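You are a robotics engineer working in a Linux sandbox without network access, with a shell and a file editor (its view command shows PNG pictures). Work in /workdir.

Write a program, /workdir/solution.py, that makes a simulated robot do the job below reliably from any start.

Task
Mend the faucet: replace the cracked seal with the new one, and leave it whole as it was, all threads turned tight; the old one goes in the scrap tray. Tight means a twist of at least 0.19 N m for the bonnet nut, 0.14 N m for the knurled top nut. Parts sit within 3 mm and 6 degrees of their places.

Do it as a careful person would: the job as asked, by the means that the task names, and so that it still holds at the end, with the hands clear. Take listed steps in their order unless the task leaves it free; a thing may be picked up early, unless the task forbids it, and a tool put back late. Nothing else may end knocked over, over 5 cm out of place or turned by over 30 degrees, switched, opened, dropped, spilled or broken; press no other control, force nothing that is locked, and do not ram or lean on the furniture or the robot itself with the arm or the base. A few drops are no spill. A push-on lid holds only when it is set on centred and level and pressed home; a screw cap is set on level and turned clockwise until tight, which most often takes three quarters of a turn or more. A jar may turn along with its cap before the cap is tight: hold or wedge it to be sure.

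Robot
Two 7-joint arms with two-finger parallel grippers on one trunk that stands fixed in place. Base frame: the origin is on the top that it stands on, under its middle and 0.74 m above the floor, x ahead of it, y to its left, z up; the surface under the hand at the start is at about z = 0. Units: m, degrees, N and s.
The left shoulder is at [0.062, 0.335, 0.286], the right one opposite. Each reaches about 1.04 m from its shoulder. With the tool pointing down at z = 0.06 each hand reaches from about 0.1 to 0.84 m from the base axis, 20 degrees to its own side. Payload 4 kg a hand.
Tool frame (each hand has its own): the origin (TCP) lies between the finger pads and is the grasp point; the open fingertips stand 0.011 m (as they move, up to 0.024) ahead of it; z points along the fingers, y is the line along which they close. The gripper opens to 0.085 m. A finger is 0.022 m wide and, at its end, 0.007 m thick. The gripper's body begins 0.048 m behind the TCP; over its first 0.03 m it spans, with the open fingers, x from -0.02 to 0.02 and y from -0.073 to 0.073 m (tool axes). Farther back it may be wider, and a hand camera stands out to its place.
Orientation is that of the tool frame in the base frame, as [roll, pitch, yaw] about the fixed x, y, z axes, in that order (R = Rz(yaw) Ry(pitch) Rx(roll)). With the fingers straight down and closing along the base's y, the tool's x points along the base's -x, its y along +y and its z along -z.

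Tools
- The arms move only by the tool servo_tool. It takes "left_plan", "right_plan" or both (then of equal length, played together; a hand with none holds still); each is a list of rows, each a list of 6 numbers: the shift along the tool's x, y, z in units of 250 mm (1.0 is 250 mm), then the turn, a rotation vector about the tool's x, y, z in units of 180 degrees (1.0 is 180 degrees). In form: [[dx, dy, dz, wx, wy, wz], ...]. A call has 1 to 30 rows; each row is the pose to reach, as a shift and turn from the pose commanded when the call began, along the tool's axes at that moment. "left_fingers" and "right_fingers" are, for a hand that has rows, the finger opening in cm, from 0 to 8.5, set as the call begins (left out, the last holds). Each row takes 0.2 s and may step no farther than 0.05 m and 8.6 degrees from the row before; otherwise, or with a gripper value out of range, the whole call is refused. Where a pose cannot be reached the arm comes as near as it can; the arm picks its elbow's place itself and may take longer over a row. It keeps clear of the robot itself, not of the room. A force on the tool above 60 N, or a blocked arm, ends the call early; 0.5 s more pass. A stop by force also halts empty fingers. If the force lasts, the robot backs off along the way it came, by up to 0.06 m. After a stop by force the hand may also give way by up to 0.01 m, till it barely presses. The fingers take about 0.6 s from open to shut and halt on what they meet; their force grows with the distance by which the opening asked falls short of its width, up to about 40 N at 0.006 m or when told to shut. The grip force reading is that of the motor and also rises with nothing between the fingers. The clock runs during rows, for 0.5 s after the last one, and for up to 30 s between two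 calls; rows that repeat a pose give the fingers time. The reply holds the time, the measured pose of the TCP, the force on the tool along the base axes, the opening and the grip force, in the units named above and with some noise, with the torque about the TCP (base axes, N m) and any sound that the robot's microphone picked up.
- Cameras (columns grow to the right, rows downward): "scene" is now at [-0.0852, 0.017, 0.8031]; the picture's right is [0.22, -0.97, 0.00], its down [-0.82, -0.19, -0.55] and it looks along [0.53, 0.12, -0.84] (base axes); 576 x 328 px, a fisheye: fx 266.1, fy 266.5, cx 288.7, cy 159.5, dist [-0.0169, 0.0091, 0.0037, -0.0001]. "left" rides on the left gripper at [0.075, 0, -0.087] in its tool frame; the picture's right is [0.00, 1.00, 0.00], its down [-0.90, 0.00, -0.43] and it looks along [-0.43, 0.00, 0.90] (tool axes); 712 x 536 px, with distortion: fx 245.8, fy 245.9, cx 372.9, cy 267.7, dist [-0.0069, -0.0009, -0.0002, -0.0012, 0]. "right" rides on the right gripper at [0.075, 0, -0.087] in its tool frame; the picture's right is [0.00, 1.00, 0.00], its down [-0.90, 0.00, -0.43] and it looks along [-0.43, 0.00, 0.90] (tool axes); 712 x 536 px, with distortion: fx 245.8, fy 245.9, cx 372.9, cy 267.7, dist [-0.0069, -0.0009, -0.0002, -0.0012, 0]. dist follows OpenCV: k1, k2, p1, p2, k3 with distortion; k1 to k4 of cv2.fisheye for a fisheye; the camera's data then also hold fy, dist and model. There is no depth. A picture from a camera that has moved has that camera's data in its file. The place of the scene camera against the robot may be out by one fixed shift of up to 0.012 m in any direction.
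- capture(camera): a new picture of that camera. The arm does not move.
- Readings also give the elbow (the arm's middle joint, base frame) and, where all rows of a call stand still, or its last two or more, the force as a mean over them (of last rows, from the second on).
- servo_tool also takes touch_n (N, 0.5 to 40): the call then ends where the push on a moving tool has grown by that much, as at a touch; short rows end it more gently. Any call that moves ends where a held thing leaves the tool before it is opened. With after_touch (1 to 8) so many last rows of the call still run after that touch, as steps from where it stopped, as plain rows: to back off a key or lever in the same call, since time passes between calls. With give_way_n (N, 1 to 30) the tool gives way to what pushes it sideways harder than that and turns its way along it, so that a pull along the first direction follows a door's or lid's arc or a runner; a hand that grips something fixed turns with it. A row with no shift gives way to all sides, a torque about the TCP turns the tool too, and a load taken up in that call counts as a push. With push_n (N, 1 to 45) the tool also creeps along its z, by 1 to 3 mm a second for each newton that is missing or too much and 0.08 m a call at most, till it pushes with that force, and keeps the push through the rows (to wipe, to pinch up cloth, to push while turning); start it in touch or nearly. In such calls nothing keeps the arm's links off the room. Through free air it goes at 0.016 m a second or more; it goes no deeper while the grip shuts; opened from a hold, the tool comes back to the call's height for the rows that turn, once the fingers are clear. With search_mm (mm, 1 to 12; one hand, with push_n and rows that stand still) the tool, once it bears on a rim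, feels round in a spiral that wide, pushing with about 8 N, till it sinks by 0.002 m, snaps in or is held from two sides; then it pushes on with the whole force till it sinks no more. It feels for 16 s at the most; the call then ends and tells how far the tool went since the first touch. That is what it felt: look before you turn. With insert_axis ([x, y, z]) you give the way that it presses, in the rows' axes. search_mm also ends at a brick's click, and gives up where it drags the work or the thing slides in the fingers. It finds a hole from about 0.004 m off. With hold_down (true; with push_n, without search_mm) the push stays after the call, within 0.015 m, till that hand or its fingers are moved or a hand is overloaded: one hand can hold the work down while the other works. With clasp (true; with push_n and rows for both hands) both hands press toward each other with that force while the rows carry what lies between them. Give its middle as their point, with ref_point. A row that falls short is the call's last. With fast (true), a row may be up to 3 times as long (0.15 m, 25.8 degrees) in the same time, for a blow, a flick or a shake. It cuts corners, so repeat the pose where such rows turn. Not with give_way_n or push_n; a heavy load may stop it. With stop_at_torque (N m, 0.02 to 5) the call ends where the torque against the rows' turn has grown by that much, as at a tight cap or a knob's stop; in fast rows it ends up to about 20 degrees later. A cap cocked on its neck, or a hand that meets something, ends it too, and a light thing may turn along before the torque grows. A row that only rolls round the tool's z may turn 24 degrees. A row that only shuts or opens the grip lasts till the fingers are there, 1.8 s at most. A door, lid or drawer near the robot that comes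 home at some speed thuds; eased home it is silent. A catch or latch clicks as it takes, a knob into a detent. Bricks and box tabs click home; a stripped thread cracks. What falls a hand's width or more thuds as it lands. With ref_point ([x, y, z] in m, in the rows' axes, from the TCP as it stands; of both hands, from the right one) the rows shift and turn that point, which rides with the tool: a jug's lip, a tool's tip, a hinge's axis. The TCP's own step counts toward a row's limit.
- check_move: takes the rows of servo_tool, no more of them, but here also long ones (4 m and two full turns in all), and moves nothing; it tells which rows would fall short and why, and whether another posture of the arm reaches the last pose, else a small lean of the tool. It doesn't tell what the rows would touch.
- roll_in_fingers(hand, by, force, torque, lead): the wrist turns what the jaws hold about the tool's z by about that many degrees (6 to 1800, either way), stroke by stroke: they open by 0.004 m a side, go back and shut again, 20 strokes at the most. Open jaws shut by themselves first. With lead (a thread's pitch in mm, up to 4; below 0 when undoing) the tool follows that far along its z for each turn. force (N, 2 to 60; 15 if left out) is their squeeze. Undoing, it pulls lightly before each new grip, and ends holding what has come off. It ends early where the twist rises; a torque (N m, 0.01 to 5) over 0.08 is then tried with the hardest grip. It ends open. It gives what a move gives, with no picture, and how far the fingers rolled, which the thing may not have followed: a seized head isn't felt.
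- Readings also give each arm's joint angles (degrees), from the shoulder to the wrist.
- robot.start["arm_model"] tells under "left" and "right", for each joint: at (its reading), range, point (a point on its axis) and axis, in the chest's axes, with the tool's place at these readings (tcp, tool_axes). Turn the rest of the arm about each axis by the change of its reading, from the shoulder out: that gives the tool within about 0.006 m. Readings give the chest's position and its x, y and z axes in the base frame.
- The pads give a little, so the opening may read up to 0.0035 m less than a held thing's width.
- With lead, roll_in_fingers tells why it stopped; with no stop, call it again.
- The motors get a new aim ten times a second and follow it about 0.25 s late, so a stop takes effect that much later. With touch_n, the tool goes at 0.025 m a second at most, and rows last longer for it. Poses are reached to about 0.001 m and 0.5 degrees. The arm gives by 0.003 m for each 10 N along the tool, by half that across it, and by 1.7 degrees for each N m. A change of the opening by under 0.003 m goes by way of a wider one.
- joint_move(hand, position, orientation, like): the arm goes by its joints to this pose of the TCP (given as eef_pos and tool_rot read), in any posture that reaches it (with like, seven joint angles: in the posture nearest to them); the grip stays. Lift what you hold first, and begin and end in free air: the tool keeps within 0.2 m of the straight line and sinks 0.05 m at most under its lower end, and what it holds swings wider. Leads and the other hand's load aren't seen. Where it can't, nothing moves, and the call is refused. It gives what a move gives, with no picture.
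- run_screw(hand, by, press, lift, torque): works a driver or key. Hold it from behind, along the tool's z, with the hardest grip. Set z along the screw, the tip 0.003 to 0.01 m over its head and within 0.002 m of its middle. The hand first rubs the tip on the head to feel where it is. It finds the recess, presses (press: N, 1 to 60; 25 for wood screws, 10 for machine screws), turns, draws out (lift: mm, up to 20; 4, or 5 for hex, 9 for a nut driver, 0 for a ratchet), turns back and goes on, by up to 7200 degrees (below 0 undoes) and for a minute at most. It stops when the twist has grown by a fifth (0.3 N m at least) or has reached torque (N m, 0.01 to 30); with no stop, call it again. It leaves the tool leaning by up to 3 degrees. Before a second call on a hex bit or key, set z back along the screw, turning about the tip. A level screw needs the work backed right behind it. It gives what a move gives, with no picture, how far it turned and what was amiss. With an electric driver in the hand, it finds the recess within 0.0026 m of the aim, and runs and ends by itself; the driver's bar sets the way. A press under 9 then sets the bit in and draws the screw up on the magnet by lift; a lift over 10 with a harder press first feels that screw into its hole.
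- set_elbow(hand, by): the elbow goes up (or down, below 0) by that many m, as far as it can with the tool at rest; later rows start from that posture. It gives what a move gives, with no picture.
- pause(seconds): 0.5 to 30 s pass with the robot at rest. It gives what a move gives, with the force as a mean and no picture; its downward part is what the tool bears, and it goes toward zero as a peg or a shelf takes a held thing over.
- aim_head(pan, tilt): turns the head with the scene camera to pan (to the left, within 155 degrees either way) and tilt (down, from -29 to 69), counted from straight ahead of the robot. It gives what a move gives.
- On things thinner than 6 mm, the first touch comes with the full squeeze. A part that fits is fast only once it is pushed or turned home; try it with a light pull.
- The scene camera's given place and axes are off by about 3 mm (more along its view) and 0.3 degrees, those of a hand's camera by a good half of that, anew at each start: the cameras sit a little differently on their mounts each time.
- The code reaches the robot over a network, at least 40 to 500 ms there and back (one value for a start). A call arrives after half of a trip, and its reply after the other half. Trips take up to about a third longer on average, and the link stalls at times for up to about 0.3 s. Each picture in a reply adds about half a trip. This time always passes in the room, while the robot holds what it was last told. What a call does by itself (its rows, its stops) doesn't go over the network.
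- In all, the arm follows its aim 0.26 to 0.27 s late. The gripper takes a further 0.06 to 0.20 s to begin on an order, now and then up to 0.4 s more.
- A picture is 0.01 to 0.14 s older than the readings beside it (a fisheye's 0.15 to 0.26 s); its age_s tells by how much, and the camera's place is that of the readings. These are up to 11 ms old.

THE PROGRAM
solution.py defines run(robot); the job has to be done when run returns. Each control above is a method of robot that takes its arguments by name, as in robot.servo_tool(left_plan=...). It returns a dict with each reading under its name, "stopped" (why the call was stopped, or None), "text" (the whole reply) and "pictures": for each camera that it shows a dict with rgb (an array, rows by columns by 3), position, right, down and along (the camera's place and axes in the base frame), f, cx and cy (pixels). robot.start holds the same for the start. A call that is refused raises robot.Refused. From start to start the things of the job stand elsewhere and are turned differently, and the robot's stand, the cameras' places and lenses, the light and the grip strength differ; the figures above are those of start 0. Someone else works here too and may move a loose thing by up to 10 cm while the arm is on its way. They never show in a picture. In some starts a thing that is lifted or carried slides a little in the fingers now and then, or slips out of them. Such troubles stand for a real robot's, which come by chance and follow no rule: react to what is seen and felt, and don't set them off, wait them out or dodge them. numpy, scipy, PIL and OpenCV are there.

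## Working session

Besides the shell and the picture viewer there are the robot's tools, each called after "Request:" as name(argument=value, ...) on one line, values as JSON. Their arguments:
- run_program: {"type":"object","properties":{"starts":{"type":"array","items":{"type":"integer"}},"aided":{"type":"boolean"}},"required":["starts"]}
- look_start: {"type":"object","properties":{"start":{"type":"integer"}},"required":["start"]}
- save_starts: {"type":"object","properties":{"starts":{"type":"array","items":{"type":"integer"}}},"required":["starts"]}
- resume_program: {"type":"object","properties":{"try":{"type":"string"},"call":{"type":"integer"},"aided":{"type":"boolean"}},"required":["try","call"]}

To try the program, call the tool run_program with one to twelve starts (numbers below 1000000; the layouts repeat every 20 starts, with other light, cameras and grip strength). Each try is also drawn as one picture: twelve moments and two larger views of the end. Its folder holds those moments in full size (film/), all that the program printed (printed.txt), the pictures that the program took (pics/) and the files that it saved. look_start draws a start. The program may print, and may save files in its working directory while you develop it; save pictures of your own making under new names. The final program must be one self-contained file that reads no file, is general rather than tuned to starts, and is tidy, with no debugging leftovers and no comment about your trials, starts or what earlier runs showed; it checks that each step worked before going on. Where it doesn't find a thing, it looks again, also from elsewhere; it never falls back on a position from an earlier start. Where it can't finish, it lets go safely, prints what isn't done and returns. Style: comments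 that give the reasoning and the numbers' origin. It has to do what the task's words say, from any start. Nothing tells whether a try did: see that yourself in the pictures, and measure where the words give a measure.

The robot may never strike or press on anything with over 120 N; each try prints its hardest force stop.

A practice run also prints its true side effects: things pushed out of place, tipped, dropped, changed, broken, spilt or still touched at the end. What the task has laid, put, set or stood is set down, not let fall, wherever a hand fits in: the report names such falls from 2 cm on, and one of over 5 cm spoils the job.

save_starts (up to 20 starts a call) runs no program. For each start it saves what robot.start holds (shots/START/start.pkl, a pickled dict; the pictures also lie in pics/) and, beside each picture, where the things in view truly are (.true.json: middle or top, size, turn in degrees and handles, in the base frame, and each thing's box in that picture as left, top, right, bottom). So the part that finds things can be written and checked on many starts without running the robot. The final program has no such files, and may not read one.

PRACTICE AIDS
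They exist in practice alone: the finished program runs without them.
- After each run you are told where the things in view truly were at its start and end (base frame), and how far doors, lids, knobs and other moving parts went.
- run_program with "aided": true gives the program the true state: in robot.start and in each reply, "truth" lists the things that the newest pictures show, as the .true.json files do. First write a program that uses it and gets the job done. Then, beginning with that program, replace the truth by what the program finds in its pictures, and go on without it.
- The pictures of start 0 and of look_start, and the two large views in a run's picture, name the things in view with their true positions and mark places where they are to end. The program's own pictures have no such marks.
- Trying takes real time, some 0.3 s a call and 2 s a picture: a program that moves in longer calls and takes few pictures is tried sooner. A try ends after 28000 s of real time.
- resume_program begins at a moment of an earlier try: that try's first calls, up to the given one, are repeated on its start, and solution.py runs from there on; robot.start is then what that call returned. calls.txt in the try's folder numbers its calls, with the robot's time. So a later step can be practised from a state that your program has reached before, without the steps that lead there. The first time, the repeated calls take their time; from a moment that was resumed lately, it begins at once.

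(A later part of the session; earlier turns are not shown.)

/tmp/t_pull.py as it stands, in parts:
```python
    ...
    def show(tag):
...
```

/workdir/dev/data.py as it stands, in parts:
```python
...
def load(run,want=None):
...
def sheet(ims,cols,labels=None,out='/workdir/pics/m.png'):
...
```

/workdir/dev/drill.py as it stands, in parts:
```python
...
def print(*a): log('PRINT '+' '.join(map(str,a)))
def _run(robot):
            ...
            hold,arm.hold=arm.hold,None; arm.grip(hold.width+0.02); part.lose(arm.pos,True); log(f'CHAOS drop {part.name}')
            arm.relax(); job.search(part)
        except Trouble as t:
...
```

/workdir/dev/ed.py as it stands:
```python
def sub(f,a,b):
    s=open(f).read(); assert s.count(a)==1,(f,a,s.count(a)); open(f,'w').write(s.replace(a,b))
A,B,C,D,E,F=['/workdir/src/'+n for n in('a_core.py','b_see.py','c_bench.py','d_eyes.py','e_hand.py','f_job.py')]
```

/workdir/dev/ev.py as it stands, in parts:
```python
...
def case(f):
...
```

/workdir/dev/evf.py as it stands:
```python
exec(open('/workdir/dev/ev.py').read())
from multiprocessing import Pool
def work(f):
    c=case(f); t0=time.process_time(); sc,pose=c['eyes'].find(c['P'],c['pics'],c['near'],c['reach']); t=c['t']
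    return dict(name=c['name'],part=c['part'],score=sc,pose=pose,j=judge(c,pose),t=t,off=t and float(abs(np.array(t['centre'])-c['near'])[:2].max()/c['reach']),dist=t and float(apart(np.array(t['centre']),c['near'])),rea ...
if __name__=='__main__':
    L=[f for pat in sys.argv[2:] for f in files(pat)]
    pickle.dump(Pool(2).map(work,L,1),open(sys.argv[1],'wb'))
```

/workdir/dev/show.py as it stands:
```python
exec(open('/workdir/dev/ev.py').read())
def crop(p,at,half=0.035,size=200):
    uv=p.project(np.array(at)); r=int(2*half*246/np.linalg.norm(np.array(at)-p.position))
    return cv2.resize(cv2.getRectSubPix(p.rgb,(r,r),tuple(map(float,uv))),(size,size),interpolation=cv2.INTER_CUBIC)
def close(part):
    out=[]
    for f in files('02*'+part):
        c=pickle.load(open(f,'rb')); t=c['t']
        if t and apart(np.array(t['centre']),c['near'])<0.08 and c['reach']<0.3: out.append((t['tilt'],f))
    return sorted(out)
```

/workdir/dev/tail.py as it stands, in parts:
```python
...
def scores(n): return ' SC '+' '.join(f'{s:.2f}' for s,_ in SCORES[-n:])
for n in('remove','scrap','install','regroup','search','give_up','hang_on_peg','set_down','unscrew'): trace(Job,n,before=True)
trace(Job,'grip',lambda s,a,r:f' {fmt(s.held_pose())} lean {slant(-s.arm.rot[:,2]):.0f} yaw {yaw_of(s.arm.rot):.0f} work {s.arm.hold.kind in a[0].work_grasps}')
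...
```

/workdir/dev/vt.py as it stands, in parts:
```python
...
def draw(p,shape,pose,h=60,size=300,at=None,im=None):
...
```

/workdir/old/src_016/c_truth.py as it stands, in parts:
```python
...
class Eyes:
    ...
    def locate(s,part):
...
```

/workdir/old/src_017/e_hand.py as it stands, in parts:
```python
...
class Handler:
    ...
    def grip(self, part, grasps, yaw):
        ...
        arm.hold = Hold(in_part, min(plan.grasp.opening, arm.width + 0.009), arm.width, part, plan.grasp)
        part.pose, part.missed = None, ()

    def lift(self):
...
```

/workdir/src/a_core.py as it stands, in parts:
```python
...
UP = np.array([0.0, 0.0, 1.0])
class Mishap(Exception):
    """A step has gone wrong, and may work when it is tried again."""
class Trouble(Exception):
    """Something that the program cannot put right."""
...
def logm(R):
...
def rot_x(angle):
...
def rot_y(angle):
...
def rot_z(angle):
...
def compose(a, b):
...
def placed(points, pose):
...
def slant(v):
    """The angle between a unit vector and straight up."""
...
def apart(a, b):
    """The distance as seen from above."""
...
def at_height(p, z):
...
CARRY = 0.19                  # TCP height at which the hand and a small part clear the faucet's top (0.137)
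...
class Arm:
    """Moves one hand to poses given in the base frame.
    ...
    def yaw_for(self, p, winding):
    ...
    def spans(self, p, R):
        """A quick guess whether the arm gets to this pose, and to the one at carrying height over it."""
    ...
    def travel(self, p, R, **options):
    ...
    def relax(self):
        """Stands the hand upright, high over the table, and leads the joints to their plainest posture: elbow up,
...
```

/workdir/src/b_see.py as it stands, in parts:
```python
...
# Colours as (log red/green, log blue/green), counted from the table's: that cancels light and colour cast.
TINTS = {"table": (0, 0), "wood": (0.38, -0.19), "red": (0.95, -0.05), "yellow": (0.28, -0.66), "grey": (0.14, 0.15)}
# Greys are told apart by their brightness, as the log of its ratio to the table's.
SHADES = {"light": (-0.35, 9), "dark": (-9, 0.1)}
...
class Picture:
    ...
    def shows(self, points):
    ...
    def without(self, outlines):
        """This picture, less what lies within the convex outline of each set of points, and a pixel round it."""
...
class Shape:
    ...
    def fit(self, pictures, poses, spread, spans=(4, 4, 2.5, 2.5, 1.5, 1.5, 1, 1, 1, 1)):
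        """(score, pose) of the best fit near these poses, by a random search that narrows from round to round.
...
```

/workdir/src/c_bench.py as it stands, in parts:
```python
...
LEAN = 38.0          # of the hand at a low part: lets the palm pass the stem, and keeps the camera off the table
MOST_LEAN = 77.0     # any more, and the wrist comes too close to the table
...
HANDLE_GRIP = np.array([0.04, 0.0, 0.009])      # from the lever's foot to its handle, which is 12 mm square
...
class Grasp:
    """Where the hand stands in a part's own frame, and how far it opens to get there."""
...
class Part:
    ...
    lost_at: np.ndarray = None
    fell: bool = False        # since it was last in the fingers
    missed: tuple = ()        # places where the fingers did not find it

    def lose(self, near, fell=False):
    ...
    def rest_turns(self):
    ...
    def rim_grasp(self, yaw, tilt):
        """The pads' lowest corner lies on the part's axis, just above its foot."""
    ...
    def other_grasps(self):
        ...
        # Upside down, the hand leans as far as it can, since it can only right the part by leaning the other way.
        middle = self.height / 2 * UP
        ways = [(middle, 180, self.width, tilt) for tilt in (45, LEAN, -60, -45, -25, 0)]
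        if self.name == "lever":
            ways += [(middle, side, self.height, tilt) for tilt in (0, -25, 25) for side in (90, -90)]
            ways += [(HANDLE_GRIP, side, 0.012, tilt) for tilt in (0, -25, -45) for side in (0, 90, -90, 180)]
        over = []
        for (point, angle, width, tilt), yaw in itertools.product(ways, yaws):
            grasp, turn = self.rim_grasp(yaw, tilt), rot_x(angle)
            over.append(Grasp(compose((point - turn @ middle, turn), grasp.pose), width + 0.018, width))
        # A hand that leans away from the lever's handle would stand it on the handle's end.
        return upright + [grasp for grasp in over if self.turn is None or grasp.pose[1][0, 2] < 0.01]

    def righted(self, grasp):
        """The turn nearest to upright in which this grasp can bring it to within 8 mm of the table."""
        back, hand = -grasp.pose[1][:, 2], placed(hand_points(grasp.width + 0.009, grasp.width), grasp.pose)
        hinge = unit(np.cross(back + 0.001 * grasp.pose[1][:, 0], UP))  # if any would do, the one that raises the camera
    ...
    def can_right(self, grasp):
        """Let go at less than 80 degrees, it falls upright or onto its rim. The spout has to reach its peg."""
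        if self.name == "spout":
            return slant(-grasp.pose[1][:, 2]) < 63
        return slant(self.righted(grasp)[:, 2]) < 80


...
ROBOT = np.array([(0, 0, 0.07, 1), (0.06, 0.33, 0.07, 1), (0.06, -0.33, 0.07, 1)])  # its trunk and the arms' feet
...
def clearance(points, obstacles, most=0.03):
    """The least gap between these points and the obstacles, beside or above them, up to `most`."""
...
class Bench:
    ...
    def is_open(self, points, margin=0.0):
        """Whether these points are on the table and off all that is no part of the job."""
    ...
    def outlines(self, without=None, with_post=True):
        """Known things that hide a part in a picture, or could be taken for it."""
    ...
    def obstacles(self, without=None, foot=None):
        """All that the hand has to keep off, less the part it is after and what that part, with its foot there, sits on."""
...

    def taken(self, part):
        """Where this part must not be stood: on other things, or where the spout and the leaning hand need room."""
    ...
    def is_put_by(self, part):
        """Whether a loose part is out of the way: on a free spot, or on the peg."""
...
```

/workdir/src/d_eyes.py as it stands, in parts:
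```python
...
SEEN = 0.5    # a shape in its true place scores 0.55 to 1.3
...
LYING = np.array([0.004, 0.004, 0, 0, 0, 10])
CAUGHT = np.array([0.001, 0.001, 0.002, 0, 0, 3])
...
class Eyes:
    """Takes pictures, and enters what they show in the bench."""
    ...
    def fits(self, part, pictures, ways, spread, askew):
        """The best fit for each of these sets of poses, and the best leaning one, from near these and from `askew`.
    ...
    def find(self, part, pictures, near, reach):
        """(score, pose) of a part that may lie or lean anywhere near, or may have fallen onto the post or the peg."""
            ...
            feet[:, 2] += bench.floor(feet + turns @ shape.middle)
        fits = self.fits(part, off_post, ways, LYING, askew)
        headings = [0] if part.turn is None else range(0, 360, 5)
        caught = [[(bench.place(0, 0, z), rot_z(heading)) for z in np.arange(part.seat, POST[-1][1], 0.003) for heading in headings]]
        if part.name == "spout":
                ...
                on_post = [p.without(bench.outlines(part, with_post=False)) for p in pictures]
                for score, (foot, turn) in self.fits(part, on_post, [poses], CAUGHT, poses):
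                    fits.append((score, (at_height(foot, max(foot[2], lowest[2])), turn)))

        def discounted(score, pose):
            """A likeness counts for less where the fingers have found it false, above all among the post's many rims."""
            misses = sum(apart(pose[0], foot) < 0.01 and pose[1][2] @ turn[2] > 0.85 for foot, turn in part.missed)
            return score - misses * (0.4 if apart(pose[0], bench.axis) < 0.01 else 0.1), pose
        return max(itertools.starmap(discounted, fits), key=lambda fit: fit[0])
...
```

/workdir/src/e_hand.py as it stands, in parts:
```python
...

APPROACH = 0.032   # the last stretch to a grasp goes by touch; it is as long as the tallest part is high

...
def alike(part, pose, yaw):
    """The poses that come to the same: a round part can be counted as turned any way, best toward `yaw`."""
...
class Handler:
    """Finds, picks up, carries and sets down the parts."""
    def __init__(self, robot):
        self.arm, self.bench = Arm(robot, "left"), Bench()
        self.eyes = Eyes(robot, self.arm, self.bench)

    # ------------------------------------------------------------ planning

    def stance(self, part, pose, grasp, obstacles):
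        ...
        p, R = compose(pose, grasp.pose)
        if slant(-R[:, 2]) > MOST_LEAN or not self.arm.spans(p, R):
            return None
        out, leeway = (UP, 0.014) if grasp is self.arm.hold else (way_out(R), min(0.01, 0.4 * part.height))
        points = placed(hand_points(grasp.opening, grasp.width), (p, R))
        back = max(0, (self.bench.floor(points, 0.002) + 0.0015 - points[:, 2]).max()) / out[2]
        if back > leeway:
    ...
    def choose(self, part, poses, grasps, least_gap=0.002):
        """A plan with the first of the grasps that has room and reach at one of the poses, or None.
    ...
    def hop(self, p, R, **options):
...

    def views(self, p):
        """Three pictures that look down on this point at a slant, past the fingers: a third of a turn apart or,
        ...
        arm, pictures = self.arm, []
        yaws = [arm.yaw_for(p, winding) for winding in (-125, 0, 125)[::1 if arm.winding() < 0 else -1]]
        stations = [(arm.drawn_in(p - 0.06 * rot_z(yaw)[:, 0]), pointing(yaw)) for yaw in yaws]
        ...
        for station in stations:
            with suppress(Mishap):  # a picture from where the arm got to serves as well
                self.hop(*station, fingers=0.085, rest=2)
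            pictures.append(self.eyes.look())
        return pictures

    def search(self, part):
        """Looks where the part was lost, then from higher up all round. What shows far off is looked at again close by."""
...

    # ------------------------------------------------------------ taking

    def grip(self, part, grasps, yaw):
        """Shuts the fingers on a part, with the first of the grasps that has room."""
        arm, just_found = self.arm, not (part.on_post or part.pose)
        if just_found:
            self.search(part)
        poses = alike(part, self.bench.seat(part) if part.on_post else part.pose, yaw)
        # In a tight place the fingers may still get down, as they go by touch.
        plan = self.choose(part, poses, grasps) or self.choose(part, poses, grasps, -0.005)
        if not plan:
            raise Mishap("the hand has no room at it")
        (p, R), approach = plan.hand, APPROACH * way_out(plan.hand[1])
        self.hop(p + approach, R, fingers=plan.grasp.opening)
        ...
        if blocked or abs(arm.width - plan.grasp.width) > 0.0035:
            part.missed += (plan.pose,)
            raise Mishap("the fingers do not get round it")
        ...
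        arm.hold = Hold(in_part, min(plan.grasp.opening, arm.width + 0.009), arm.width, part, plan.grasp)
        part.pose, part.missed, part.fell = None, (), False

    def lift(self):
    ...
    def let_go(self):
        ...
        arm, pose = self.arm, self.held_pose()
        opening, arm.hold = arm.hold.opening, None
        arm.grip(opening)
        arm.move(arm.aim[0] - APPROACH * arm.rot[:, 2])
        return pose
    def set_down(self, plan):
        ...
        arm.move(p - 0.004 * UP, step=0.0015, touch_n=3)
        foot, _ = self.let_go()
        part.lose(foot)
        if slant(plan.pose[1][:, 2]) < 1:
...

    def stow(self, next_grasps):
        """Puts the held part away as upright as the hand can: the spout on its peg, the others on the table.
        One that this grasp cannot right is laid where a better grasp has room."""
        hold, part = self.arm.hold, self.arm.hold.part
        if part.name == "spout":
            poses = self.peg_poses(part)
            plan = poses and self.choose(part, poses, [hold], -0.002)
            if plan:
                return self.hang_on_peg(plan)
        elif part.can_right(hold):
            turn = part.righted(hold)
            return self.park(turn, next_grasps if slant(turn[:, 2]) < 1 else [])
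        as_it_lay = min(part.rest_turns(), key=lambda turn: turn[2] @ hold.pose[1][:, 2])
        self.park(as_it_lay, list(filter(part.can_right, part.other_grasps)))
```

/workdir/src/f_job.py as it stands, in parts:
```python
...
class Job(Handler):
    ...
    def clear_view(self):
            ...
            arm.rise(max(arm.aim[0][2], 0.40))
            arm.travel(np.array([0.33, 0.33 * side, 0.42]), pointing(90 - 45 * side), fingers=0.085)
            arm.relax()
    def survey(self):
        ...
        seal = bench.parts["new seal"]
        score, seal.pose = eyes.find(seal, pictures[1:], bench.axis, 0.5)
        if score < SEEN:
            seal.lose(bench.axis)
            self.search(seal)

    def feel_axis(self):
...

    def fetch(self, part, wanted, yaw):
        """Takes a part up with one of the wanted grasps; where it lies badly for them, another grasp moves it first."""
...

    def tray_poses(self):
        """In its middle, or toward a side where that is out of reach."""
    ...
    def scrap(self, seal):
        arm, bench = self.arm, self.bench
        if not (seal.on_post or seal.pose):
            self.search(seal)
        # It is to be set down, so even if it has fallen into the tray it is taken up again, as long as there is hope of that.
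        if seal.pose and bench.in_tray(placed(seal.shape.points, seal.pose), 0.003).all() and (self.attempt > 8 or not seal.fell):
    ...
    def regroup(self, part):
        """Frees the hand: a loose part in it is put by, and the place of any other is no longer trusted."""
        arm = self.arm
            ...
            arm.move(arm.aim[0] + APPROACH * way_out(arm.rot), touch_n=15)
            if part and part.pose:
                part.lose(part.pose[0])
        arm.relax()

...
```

```bash
cd /workdir; cat > /tmp/e1.py <<'E'
exec(open('/workdir/dev/ed.py').read())
sub(B,'''TINTS = {"table": (0, 0), "wood": (0.38, -0.19), "red": (0.95, -0.05), "yellow": (0.28, -0.66), "grey": (0.14, 0.15)}''',
'''TINTS = {"table": (0, 0), "wood": (0.38, -0.19), "red": (0.95, -0.05), "yellow": (0.28, -0.66),
         "blue": (-0.22, 0.62), "grey": (0.14, 0.15)}''')
sub(D,'''                for score, (foot, turn) in self.fits(part, on_post, [poses], CAUGHT, poses):
                    fits.append((score, (at_height(foot, max(foot[2], lowest[2])), turn)))
''','''                for score, (foot, turn) in self.fits(part, on_post, [poses], CAUGHT, poses):
                    if foot[2] > lowest[2] - 0.006:
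                        fits.append((score, (at_height(foot, max(foot[2], lowest[2])), turn)))
''')
E
python3 /tmp/e1.py; sleep 420; cat /tmp/r2.out; ls -la /tmp/r2.pk
```

```text
ls: cannot access '/tmp/r2.pk': No such file or directory
```

```bash
cd /workdir; cat > dev/room.py <<'E'
# which found poses leave the hand no room?
exec(open('/workdir/dev/show.py').read())
def handler(c):
    h=Handler.__new__(Handler); h.bench=c['b']; h.eyes=c['eyes']; a=h.arm=Arm.__new__(Arm)
    a.shoulder=np.array([0.062,0.335,0.286]); a.hold=None; a.reaches=lambda p,R:True; a.side='left'; return h
def good(*pks):
    seen=set()
    for pk in pks:
        for r in pickle.load(open(pk,'rb')):
            if r['j'] and r['j'][0]<0.008 and r['j'][1]<20:
                key=(r['name'][:6],r['part'],tuple(np.round(np.array(r['t']['centre'])*50)))
                if key not in seen: seen.add(key); yield r
if __name__=='__main__':
    ims=[];labels=[];n={}
    for r in good(*sys.argv[1:]):
        c=case(f"/tmp/cases/{r['name']}.pk"); h=handler(c); P=c['P']; P.pose=r['pose']; P.on_post=False
        poses=alike(P,P.pose,0); G=P.work_grasps+P.other_grasps
        a=h.choose(P,poses,G); b=a or h.choose(P,poses,G,-0.005)
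        k='ok' if a else 'tight' if b else 'none'; n.setdefault(P.name,{}).setdefault(k,0); n[P.name][k]+=1
        if not a:
            ob=h.bench.obstacles; h.bench.obstacles=lambda *a: ROBOT; free=bool(h.choose(P,poses,G))
            print(r['name'],k,'free' if free else 'REACH/FLOOR',(1000*P.pose[0]).round(),'sl',slant(P.pose[1][:,2]).round())
            p=max(c['pics'],key=lambda p:p.shows(placed(P.shape.points,P.pose)).mean())
            ims.append(draw(p,P.shape,P.pose,110,240)); labels.append(r['name']+' '+k)
    print(n); sheet(ims,6,labels)
E
python3 dev/room.py /tmp/r1.pk; ls /tmp/r2.pk
```

```text
023_69_326_glide tight free [333.  55.   0.] sl 0.0
023_76_487_new tight free [909. 131.   4.] sl 0.0
023_63_253_cracked none REACH/FLOOR [921.  56.  -3.] sl 12.0
024_81_502_top none free [539. -57.  -2.] sl 12.0
024_82_229_top tight free [59. 91.  0.] sl 0.0
024_83_212_top none free [671. -10.  12.] sl 90.0
024_83_466_top none REACH/FLOOR [777. -26.  12.] sl 90.0
024_87_256_top none REACH/FLOOR [ 745. -153.   12.] sl 90.0
024_94_252_top none free [628.  75.  18.] sl 90.0
024_98_156_top none free [622.  52.  12.] sl 90.0
024_98_342_top none REACH/FLOOR [804. -21.  12.] sl 90.0
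{'spout': {'ok': 5}, 'glide ring': {'ok': 2, 'tight': 1}, 'new seal': {'ok': 2, 'tight': 1}, 'cracked seal': {'ok': 4, 'none': 1}, 'top nut': {'ok': 13, 'none': 7, 'tight': 1}}
ls: cannot access '/tmp/r2.pk': No such file or directory
```

View /workdir/pics/m.png

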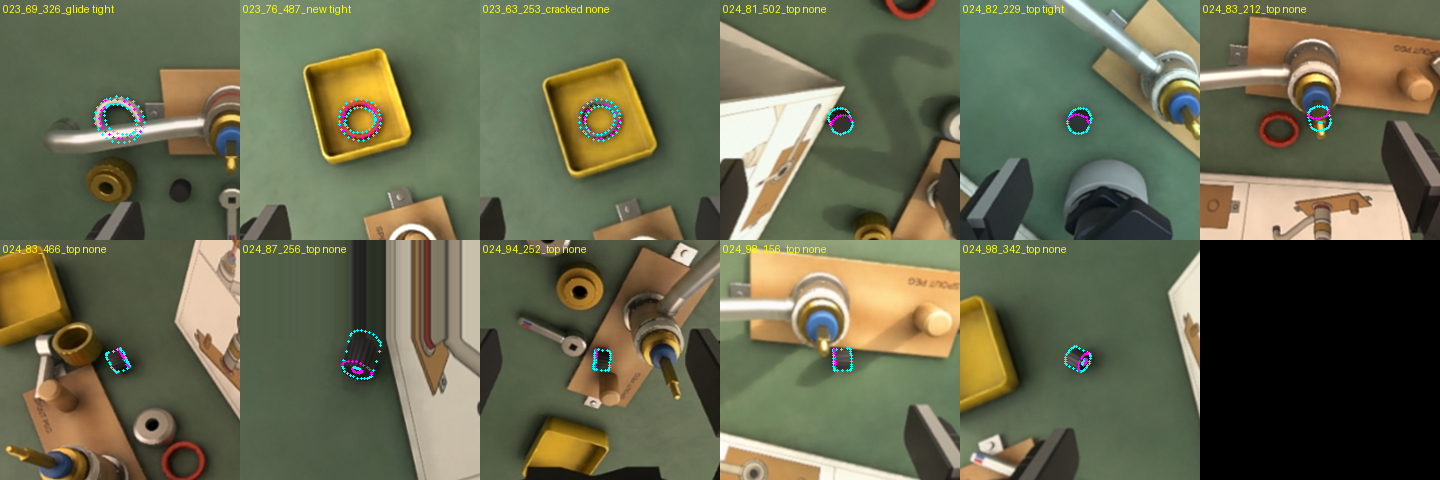

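```bash
cd /workdir; while [ ! -f /tmp/r2.pk ] && pgrep -f evf.py >/dev/null; do sleep 5; done; sleep 2; cat /tmp/r2.out; python3 dev/evs.py /tmp/r2.pk
```

```text
Still running in the background as job /tmp/bash_jobs.1000/deec803d903a (pid 7610).
```

```bash
cd /workdir; cat /tmp/bash_jobs.1000/deec803d903a/stdout; python3 dev/room.py /tmp/r2.pk
```

```text
205 cpu 16.1
== bonnet nut: ok 45 low [0.65, 0.67, 0.67, 0.69, 0.69, 0.7] med 0.86
  wrong way: 3_76_178(49>0,0.49,e3,d109,r0.2) 3_76_184(49>0,0.52,e9,d30,r0.1) 4_82_565(180>13,0.74,e6,d67,r0.2) 4_83_483(171>0,0.85,e4,d17,r0.2) 4_88_203(171>147,0.82,e2,d18,r0.2) 4_88_402(180>0,0.72,e4,d169,r0.2) 4_91_222(180>157,0.86,e2,d55,r0.2) 4_91_486(180>25,0.85,e5,d66,r0.2)
  missed: 4_87_513(0.54,d345,r0.4)
  absent: 4_82_571(0.86) 4_85_489(0.76) 4_83_489(0.67) 4_84_252(0.57) 1_22_348(0.54) 4_87_501(0.51) 4_86_451(0.51) 4_88_319(0.51) 4_80_482(0.49) 4_84_240(0.49) 4_80_488(0.49) 1_35_352(0.31)
== dome: ok 45 low [0.63, 0.66, 0.72, 0.72, 0.73, 0.74] med 0.86
  wrong way: 4_83_337(0>161,0.75,e5,d160,r0.2) 4_83_351(0>34,0.88,e12,d160,r0.4) 4_85_386(180>159,0.80,e3,d1,r0.1) 4_94_345(180>170,0.83,e8,d142,r0.2)
  missed: 4_84_190(0.67,d49,r0.2) 4_98_238(0.67,d192,r0.2)
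  absent: 4_85_466(0.87) 4_85_472(0.73) 4_87_214(0.72) 4_82_526(0.58) 4_86_260(0.57) 4_88_466(0.52) 4_88_453(0.50)
== lever: ok 64 low [0.5, 0.57, 0.58, 0.58, 0.62, 0.63] med 0.86
  wrong way: 3_65_181(3>25,0.88,e2,d271,r0.4) 4_82_184(178>157,0.94,e4,d22,r0.1) 4_84_292(90>117,0.66,e4,d78,r0.2) 4_86_389(90>180,0.58,e3,d33,r0.2) 4_86_504(178>157,0.87,e1,d185,r0.2) 4_88_252(7>31,0.63,e5,d234,r0.2) 4_94_295(178>157,0.77,e1,d52,r0.2) 4_94_404(3>167,0.68,e5,d159,r0.2) 4_94_410(3>167,0.75,e5,d20,r0.1) 4_98_213(3>180,0.87,e2,d21,r0.1)
  missed: 4_87_395(0.58,d145,r0.4) 4_91_361(0.44,d224,r0.2)
  absent: 4_80_317(0.94) 4_80_311(0.91) 4_85_504(0.63) 4_85_515(0.62) 4_87_302(0.23)
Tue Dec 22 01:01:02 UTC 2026
023_63_545_lever none REACH/FLOOR [775.  21.  23.] sl 105.0
024_80_339_lever none free [ 521. -142.   14.] sl 90.0
024_81_184_lever tight free [605. -26.   0.] sl 0.0
024_81_253_lever none REACH/FLOOR [826.  71.  -1.] sl 14.0
024_82_178_lever none REACH/FLOOR [ 179. -364.    8.] sl 160.0
024_83_156_lever tight free [839.  50.  11.] sl 98.0
024_83_296_lever tight free [836.  47.  14.] sl 101.0
024_84_319_lever none free [698. -45.  14.] sl 90.0
024_85_199_lever none free [602. -38.  14.] sl 90.0
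024_87_294_lever none REACH/FLOOR [696. -31.  10.] sl 89.0
024_88_259_lever none REACH/FLOOR [ 364. -167.   -4.] sl 15.0
024_91_254_lever tight free [ 434. -125.    3.] sl 19.0
024_91_367_lever none REACH/FLOOR [701. -17.  13.] sl 81.0
024_98_207_lever tight free [705.  71.   6.] sl 0.0
024_81_364_dome tight free [602. -55.  22.] sl 167.0
024_81_473_dome tight free [503.  76.   0.] sl 0.0
024_82_290_dome tight free [85. 97. 24.] sl 150.0
024_83_460_dome tight free [677. -18.   0.] sl 0.0
024_84_412_dome tight free [684.  -9.  24.] sl 132.0
024_87_227_dome none REACH/FLOOR [ 893. -190.    0.] sl 0.0
024_81_402_bonnet tight free [667. -50.  -0.] sl 0.0
024_86_457_bonnet tight free [ 753. -163.    0.] sl 0.0
024_98_178_bonnet tight free [625. -74.   0.] sl 0.0
{'lever': {'ok': 26, 'none': 9, 'tight': 5}, 'dome': {'ok': 27, 'tight': 5, 'none': 1}, 'bonnet nut': {'ok': 31, 'tight': 3}}
```

View /workdir/pics/m.png

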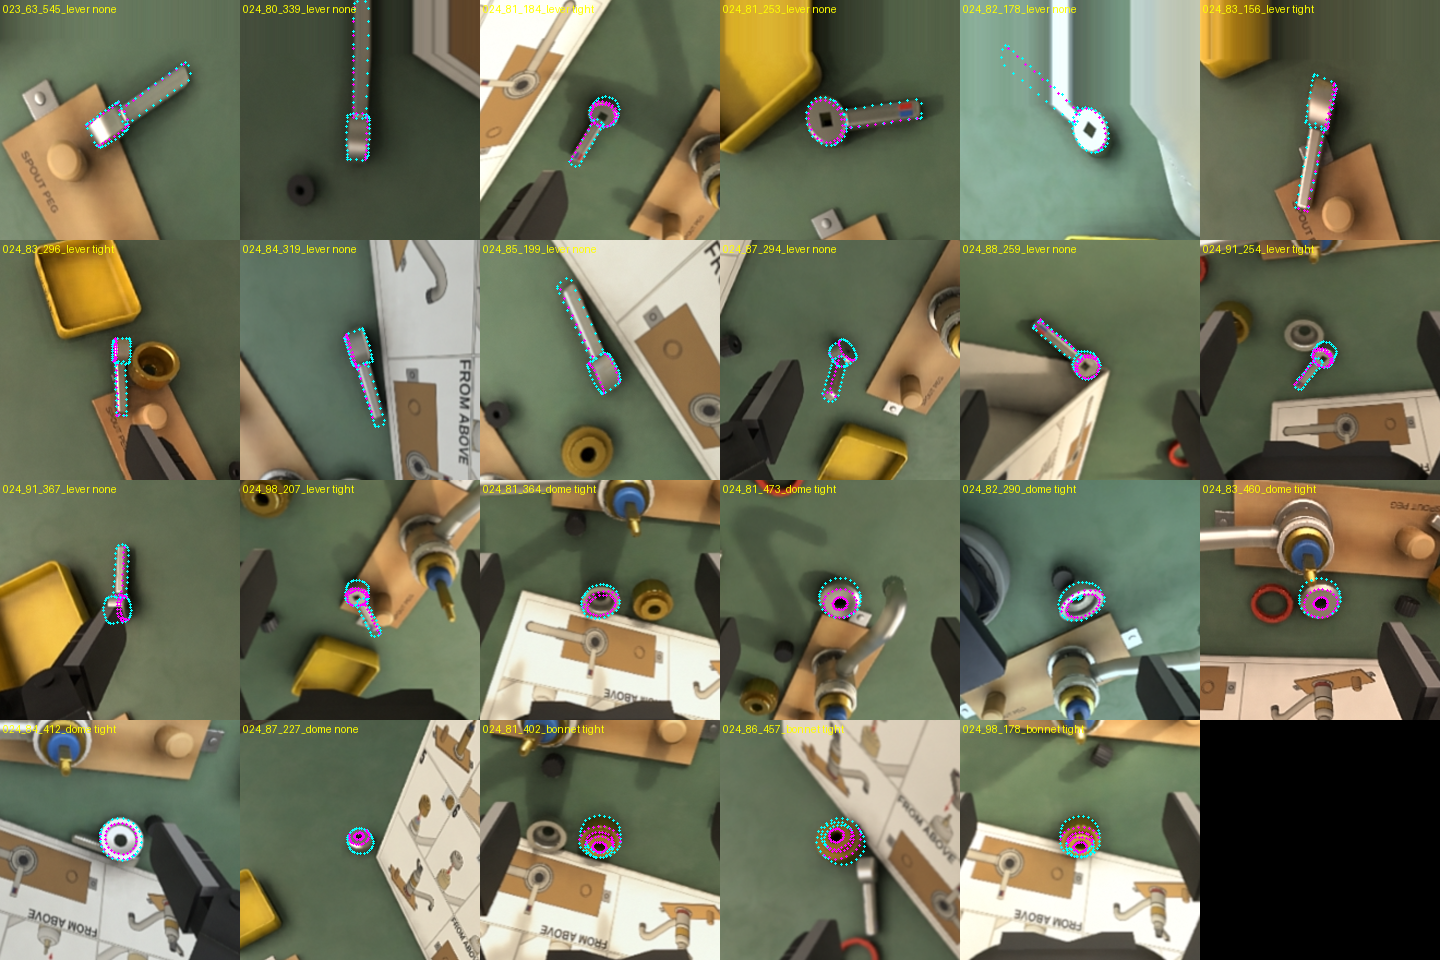

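```bash
cd /workdir; cat > /tmp/v1.py <<'E'
exec(open('/workdir/dev/show.py').read())
R={r['name']:r for r in pickle.load(open('/tmp/r2.pk','rb'))}
ims=[]
for n in '024_98_213_lever 024_94_410_lever 024_83_483_bonnet 024_82_565_bonnet 024_91_486_bonnet 024_83_337_dome'.split():
    r=R[n]; c=case(f'/tmp/cases/{n}.pk'); t=c['t']
    print(n,round(r['score'],2),(1000*r['pose'][0]).round(),slant(r['pose'][1][:,2]).round(),'true',t and (t['centre'],t['tilt']),'axis',c['b'].axis.round(3),'near',c['near'].round(3))
    for p in c['pics']: ims.append(draw(p.without(c['b'].outlines(c['P'])),c['P'].shape,r['pose'],50,200))
    for p in c['pics']:
        q=p.without(c['b'].outlines(c['P'])); q.rgb=(p.rgb*(0.4+0.6*q.usable[...,None])).astype(np.uint8); ims.append(crop(q,t['centre'],0.05))
sheet(ims,6)
E
python3 /tmp/v1.py
```

```text
024_98_213_lever 0.87 [706.  71.  23.] 180.0 true ([0.727, 0.094, 0.013], 3) axis [0.6   0.109 0.   ] near [0.712 0.079 0.   ]
024_94_410_lever 0.75 [ 600. -134.   25.] 167.0 true ([0.626, -0.125, 0.008], 3) axis [0.549 0.109 0.   ] near [ 0.606 -0.129  0.   ]
024_83_483_bonnet 0.85 [820.  17.   0.] 0.0 true ([0.817, 0.017, 0.017], 171) axis [0.65  0.061 0.   ] near [0.81  0.032 0.   ]
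024_82_565_bonnet 0.74 [ 174. -147.    6.] 13.0 true ([0.179, -0.144, 0.014], 180) axis [0.16 0.05 0.  ] near [ 0.115 -0.165  0.   ]
024_91_486_bonnet 0.85 [569. -60.   6.] 25.0 true ([0.565, -0.055, 0.014], 180) axis [0.45 0.06 0.  ] near [ 0.514 -0.097  0.   ]
024_83_337_dome 0.75 [624. -86.  21.] 161.0 true ([0.625, -0.086, 0.009], 0) axis [0.65  0.061 0.   ] near [0.605 0.072 0.   ]
```

View /workdir/pics/m.png

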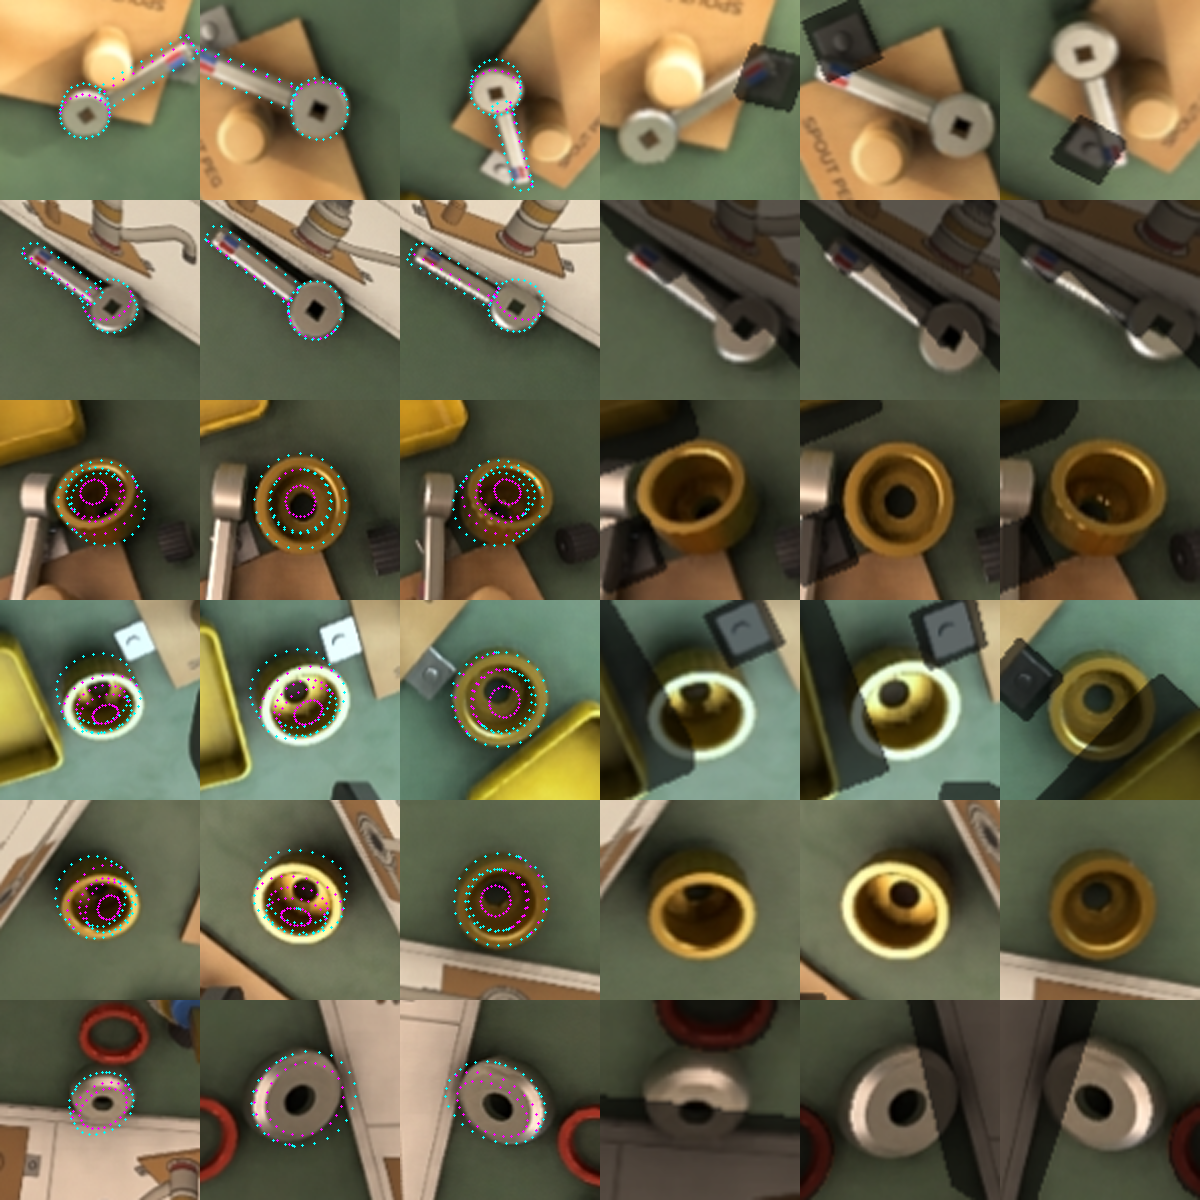

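```bash
cd /workdir; cp -r src old/src_024b; cat > /tmp/e2.py <<'E'
exec(open('/workdir/dev/ed.py').read())
# grasps
sub(C,'''        middle = self.height / 2 * UP
        ways = [(middle, 180, self.width, tilt) for tilt in (45, LEAN, -60, -45, -25, 0)]
        if self.name == "lever":
            ways += [(middle, side, self.height, tilt) for tilt in (0, -25, 25) for side in (90, -90)]
            ways += [(HANDLE_GRIP, side, 0.012, tilt) for tilt in (0, -25, -45) for side in (0, 90, -90, 180)]
        over = []
        for (point, angle, width, tilt), yaw in itertools.product(ways, yaws):
            grasp, turn = self.rim_grasp(yaw, tilt), rot_x(angle)
            over.append(Grasp(compose((point - turn @ middle, turn), grasp.pose), width + 0.018, width))
        # A hand that leans away from the lever's handle would stand it on the handle's end.
        return upright + [grasp for grasp in over if self.turn is None or grasp.pose[1][0, 2] < 0.01]
''','''        middle = self.height / 2 * UP
        ways = [(middle, rot_x(180), self.width, tilt) for tilt in (45, LEAN, -60, -45, -25, 0)]
        if self.name == "lever":
            ways += [(middle, rot_x(side), self.height, tilt) for tilt in (0, -25, 25, -45) for side in (90, -90)]
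            # Gripped askew, the square handle turns between the pads, or stays at up to 17 mm.
            sides = sorted(range(0, 360, 30), key=lambda side: side % 90 > 0)
            ways += [(HANDLE_GRIP, rot_x(side), 0.0135, tilt) for side in sides for tilt in (0, -25, -45)]
        else:
            ways += [(middle, rot_y(way * angle), self.width, 0) for angle in (70, 90, 110) for way in (1, -1)]
            ways += [(middle, rot_x(side), self.height, 0) for side in (90, -90)]
        over = []
        for (point, turn, width, tilt), yaw in itertools.product(ways, yaws):
            over.append(Grasp(compose((point - turn @ middle, turn), self.rim_grasp(yaw, tilt).pose), width + 0.018, width))
        return sorted(upright + over, key=lambda grasp: not self.can_right(grasp))
''')
sub(C,'''        """Let go at less than 80 degrees, it falls upright or onto its rim. The spout has to reach its peg."""
        if self.name == "spout":
            return slant(-grasp.pose[1][:, 2]) < 63
        return slant(self.righted(grasp)[:, 2]) < 80
''','''        """Let go at less than 80 degrees, it falls upright or onto its rim. The spout has to reach its peg,
        and the lever must not be stood on its handle's end."""
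        if self.name == "spout":
            return slant(-grasp.pose[1][:, 2]) < 63
        turn = self.righted(grasp)
        return slant(turn[:, 2]) < 80 and (self.turn is None or turn[2, 0] > -0.3)
''')
sub(C,'''    fell: bool = False        # since it was last in the fingers
    missed: tuple = ()        # places where the fingers did not find it
''','''    fell: bool = False        # since it was last set down
    missed: tuple = ()        # plans with which the fingers did not get it
''')
sub(C,'''    def taken(self, part):''','''    def can_lean(self, part, pose):
        """Whether the part could lean like this: clear of the floor, and against something. The spout props itself."""
        points = placed(part.shape.points, pose)
        floor = self.floor(points)
        propped = part.name == "spout" or np.ptp(floor) > 0 or clearance(points, self.obstacles(part)) < 0.004
        return propped and (points[:, 2] - floor).min() > -0.004

    def taken(self, part):''')
sub(D,'''        fits = self.fits(part, off_post, ways, LYING, askew)
''','''        fits = self.fits(part, off_post, ways, LYING, askew)
        fits = fits[:len(ways)] + [fit for fit in fits[len(ways):] if bench.can_lean(part, fit[1])]
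''')
sub(D,'''            misses = sum(apart(pose[0], foot) < 0.01 and pose[1][2] @ turn[2] > 0.85 for foot, turn in part.missed)
            return score - misses * (0.4 if''','''            misses = sum(apart(pose[0], plan.pose[0]) < 0.01 and pose[1][2] @ plan.pose[1][2] > 0.85 for plan in part.missed)
            return score - misses * (0.2 if''')
# search
sub(E,'''        self.eyes = Eyes(robot, self.arm, self.bench)
''','''        self.eyes = Eyes(robot, self.arm, self.bench)
        self.just_found = None
''')
sub(E,'''        if slant(-R[:, 2]) > MOST_LEAN or not self.arm.spans(p, R):
            return None
''','''        if slant(-R[:, 2]) > MOST_LEAN or not self.arm.spans(p, R):
            return None
        if any(apart(p, plan.hand[0]) < 0.015 and np.linalg.norm(logm(R.T @ plan.hand[1])) < 20 for plan in part.missed):
            return None
''')
sub(E,'''    def views(self, p):''','''    def views(self, p, turn):''')
sub(E,'''arm.yaw_for(p, winding) for winding in (-125, 0, 125)[''','''arm.yaw_for(p, winding + turn) for winding in (-120, 0, 120)[''')
sub(E,'''            with suppress(Mishap):  # a picture from where the arm got to serves as well
                self.hop(*station, fingers=0.085, rest=2)
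''','''            with suppress(Mishap):  # a picture from where the arm got to serves as well
                if apart(station[0], IDLE) > 0.25:
                    self.hop(*station, fingers=0.085, rest=2)
''')
s=open(E).read(); a=s.index('    def search(self, part):'); b=s.index('    # ------------------------------------------------------------ taking')
s=s[:a]+'''    def locate(self, part):
        """Looks for a part whose place is not known: where it was lost, then from higher up all round.
        What shows is looked at again, close by and from other sides."""
        if part.on_post or part.pose:
            return
        round_about = [(part.lost_at + 0.25 * rot_z(angle)[:, 0], 0.3) for angle in range(0, 360, 90)]
        for centre, height in [(part.lost_at, CARRY), (part.lost_at, 0.3)] + round_about:
            if height > CARRY and not self.bench.is_open(centre, -0.05):
                continue
            pictures = self.views(at_height(centre, height), -30)
            score, pose = self.eyes.find(part, pictures, centre, 1.3 * height)
            if score > 0.8 * SEEN:
                middle = at_height(placed(part.shape.middle, pose), 0)
                pictures = pictures * (height == CARRY) + self.views(at_height(middle, CARRY), 30)
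                score, pose = self.eyes.find(part, pictures, middle, 0.08)
            if score > SEEN:
                part.pose, self.just_found = pose, part
                return
        if not part.missed:
            raise Trouble(f"the {part.name} is nowhere to be seen")
        part.missed = ()
        raise Mishap("it is nowhere but where the fingers have missed it")

'''+s[b:]
open(E,'w').write(s)
sub(E,'''        arm, just_found = self.arm, not (part.on_post or part.pose)
        if just_found:
            self.search(part)
''','''        self.locate(part)
        arm, just_found, self.just_found = self.arm, self.just_found is part, None
''')
sub(E,'''        if not plan:
            raise Mishap("the hand has no room at it")''','''        if not plan:
            part.missed = ()
            raise Mishap("the hand has no room at it")''')
sub(E,'''            part.missed += (plan.pose,)''','''            part.missed += (plan,)''')
sub(E,'''        part.pose, part.missed, part.fell = None, (), False
''','''        part.pose, part.missed = None, ()
''')
sub(E,'''        opening, arm.hold = arm.hold.opening, None
        arm.grip(opening)
''','''        hold, arm.hold = arm.hold, None
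        hold.part.fell = False
        arm.grip(hold.opening)
''')
sub(E,'''        self.let_go()
        spout.pose =''','''        spout.lose(self.let_go()[0])
        spout.pose =''')
s=open(E).read(); a=s.index('    def stow(self, next_grasps):')
s=s[:a]+'''    def stow(self, next_grasps):
        """Puts the held part away as upright as the hand can: the spout on its peg, the others on the table.
        One that this grasp cannot right is laid where a better grasp has room."""
        hold, part = self.arm.hold, self.arm.hold.part
        sure = hold.kind in part.work_grasps and not part.fell
        pegs = self.peg_poses(part) if part.name == "spout" else []
        plan = pegs and self.choose(part, pegs, [hold], -0.002)
        if plan:
            self.hang_on_peg(plan)
        elif part.name != "spout" and part.can_right(hold):
            turn = part.righted(hold)
            self.park(turn, next_grasps if slant(turn[:, 2]) < 1 else [])
        else:
            as_it_lay = min(part.rest_turns(), key=lambda turn: turn[2] @ hold.pose[1][:, 2])
            self.park(as_it_lay, list(filter(part.can_right, part.other_grasps)))
        if not sure:
            part.pose = None
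'''
open(E,'w').write(s)
sub(E,'''APPROACH = 0.032 ''','''IDLE = np.array([0.33, -0.33, 0.42])  # where the right hand waits
APPROACH = 0.032 ''')
sub(F,'''arm.travel(np.array([0.33, 0.33 * side, 0.42]),''','''arm.travel(IDLE * [1, -side, 1],''')
sub(F,'''        score, seal.pose = eyes.find(seal, pictures[1:], bench.axis, 0.5)
        if score < SEEN:
            seal.lose(bench.axis)
            self.search(seal)
''','''        score, pose = eyes.find(seal, pictures[1:], bench.axis, 0.5)
        seal.pose, seal.lost_at = (pose, at_height(pose[0], 0)) if score > SEEN else (None, bench.axis)
        self.locate(seal)
''')
s=open(F).read(); a=s.index('    def fetch(self'); b=s.index('    def tray_poses(self)')
s=s[:a]+'''    def take_up(self, part, wanted, yaw):
        """Takes a part off the faucet or from where it lies, with one of the wanted grasps if one has room."""
        if part.on_post:
            grasps = sorted(part.work_grasps, key=lambda grasp: grasp not in wanted)
            self.grip(part, grasps, self.arm.yaw_for(self.bench.axis, STROKE) if part.pitch else self.bench.heading + 90)
            if part.pitch:
                self.unscrew(part)
        else:
            self.grip(part, wanted + part.other_grasps, yaw)
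        self.lift()

    def fetch(self, part, wanted, yaw):
        """Ends with the part in one of the wanted grasps; where it lies badly for them, another grasp moves it first.
        Among other things it is hard to tell which way up a fallen part lies, so it is looked at in the open first."""
        if not wanted:
            raise Mishap("the hand has no way to bring it to its place")
        for _ in range(6):
            self.take_up(part, wanted, yaw)
            if self.arm.hold.kind in wanted and not (part.fell and len(part.rests) > 1):
                return
            self.stow(wanted)
        raise Mishap("it does not come to lie so that it can be gripped")

    def remove(self, part):
        """Takes a part off the faucet and puts it by."""
        self.locate(part)
        if part.on_post or not self.bench.is_put_by(part):
            wanted = part.work_grasps
            if part.name == "spout":
                wanted = self.serving(part, self.peg_poses(part), wanted)
            self.take_up(part, wanted, self.bench.heading + 90)
            self.stow(wanted)
            self.locate(part)

'''+s[b:]
open(F,'w').write(s)
sub(F,'''        if not (seal.on_post or seal.pose):
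            self.search(seal)
''','''        self.locate(seal)
''')
sub(F,'''        """Frees the hand: a loose part in it is put by, and the place of any other is no longer trusted."""''',
'''        """Frees the hand. A loose part in it is put by, and its place is no longer trusted."""''')
sub(F,'''            if part and part.pose:
                part.lose(part.pose[0])
        arm.relax()''','''        if part:
            part.pose = None
        arm.relax()''')
sub('/workdir/dev/tail.py',"'regroup','search',","'regroup',")
sub('/workdir/dev/drill.py',"job.search(part)","job.locate(part)")
E
python3 /tmp/e2.py; python3 dev/room.py /tmp/r1.pk /tmp/r2.pk; cat dev/fk.sh; ls dev
```

```text
023_69_326_glide tight free [333.  55.   0.] sl 0.0
023_76_487_new tight free [909. 131.   4.] sl 0.0
023_63_253_cracked none REACH/FLOOR [921.  56.  -3.] sl 12.0
024_81_502_top none free [539. -57.  -2.] sl 12.0
024_82_229_top tight free [59. 91.  0.] sl 0.0
024_83_212_top tight free [671. -10.  12.] sl 90.0
024_87_256_top none REACH/FLOOR [ 745. -153.   12.] sl 90.0
024_81_184_lever tight free [605. -26.   0.] sl 0.0
024_81_253_lever none REACH/FLOOR [826.  71.  -1.] sl 14.0
024_82_178_lever none REACH/FLOOR [ 179. -364.    8.] sl 160.0
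024_83_156_lever tight free [839.  50.  11.] sl 98.0
024_83_296_lever tight free [836.  47.  14.] sl 101.0
024_84_319_lever none free [698. -45.  14.] sl 90.0
024_85_199_lever none free [602. -38.  14.] sl 90.0
024_88_259_lever none REACH/FLOOR [ 364. -167.   -4.] sl 15.0
024_98_207_lever tight free [705.  71.   6.] sl 0.0
024_81_364_dome tight free [602. -55.  22.] sl 167.0
024_81_473_dome tight free [503.  76.   0.] sl 0.0
024_82_290_dome tight free [85. 97. 24.] sl 150.0
024_83_460_dome tight free [677. -18.   0.] sl 0.0
024_84_412_dome tight free [684.  -9.  24.] sl 132.0
024_87_227_dome none free [ 893. -190.    0.] sl 0.0
024_81_402_bonnet tight free [667. -50.  -0.] sl 0.0
024_86_457_bonnet tight free [ 753. -163.    0.] sl 0.0
024_98_178_bonnet tight free [625. -74.   0.] sl 0.0
{'spout': {'ok': 5}, 'glide ring': {'ok': 2, 'tight': 1}, 'new seal': {'ok': 2, 'tight': 1}, 'cracked seal': {'ok': 4, 'none': 1}, 'top nut': {'ok': 17, 'none': 2, 'tight': 2}, 'lever': {'ok': 31, 'tight': 4, 'none': 5}, 'dome': {'ok': 27, 'tight': 5, 'none': 1}, 'bonnet nut': {'ok': 31, 'tight': 3}}
cd /workdir/dev; (python3 fake.py 0 1 2 3 4 5 6 7 8 9 > /tmp/f1.txt 2>&1 & python3 fake.py 10 11 12 13 14 15 16 17 18 19 > /tmp/f2.txt 2>&1; wait); cat /tmp/f1.txt /tmp/f2.txt | sed 's/The faucet has.*/OK/; s/np.float64//g' | cut -c1-400
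build.sh
cam.py
chaos.py
data.py
drill.py
e1.py
e2.py
e3.py
e4.py
e5.py
e6.py
e7.py
e8.py
e9.py
ed.py
ev.py
evf.py
evs.py
fake.py
fk.sh
fs.py
kin.py
last.sh
lg.sh
lib0.py
lib1.py
lib2.py
mont.py
room.py
s1.py
s2.py
s3.py
show.py
slides.py
st.sh
t_ik.py
tail.py
vt.py
```

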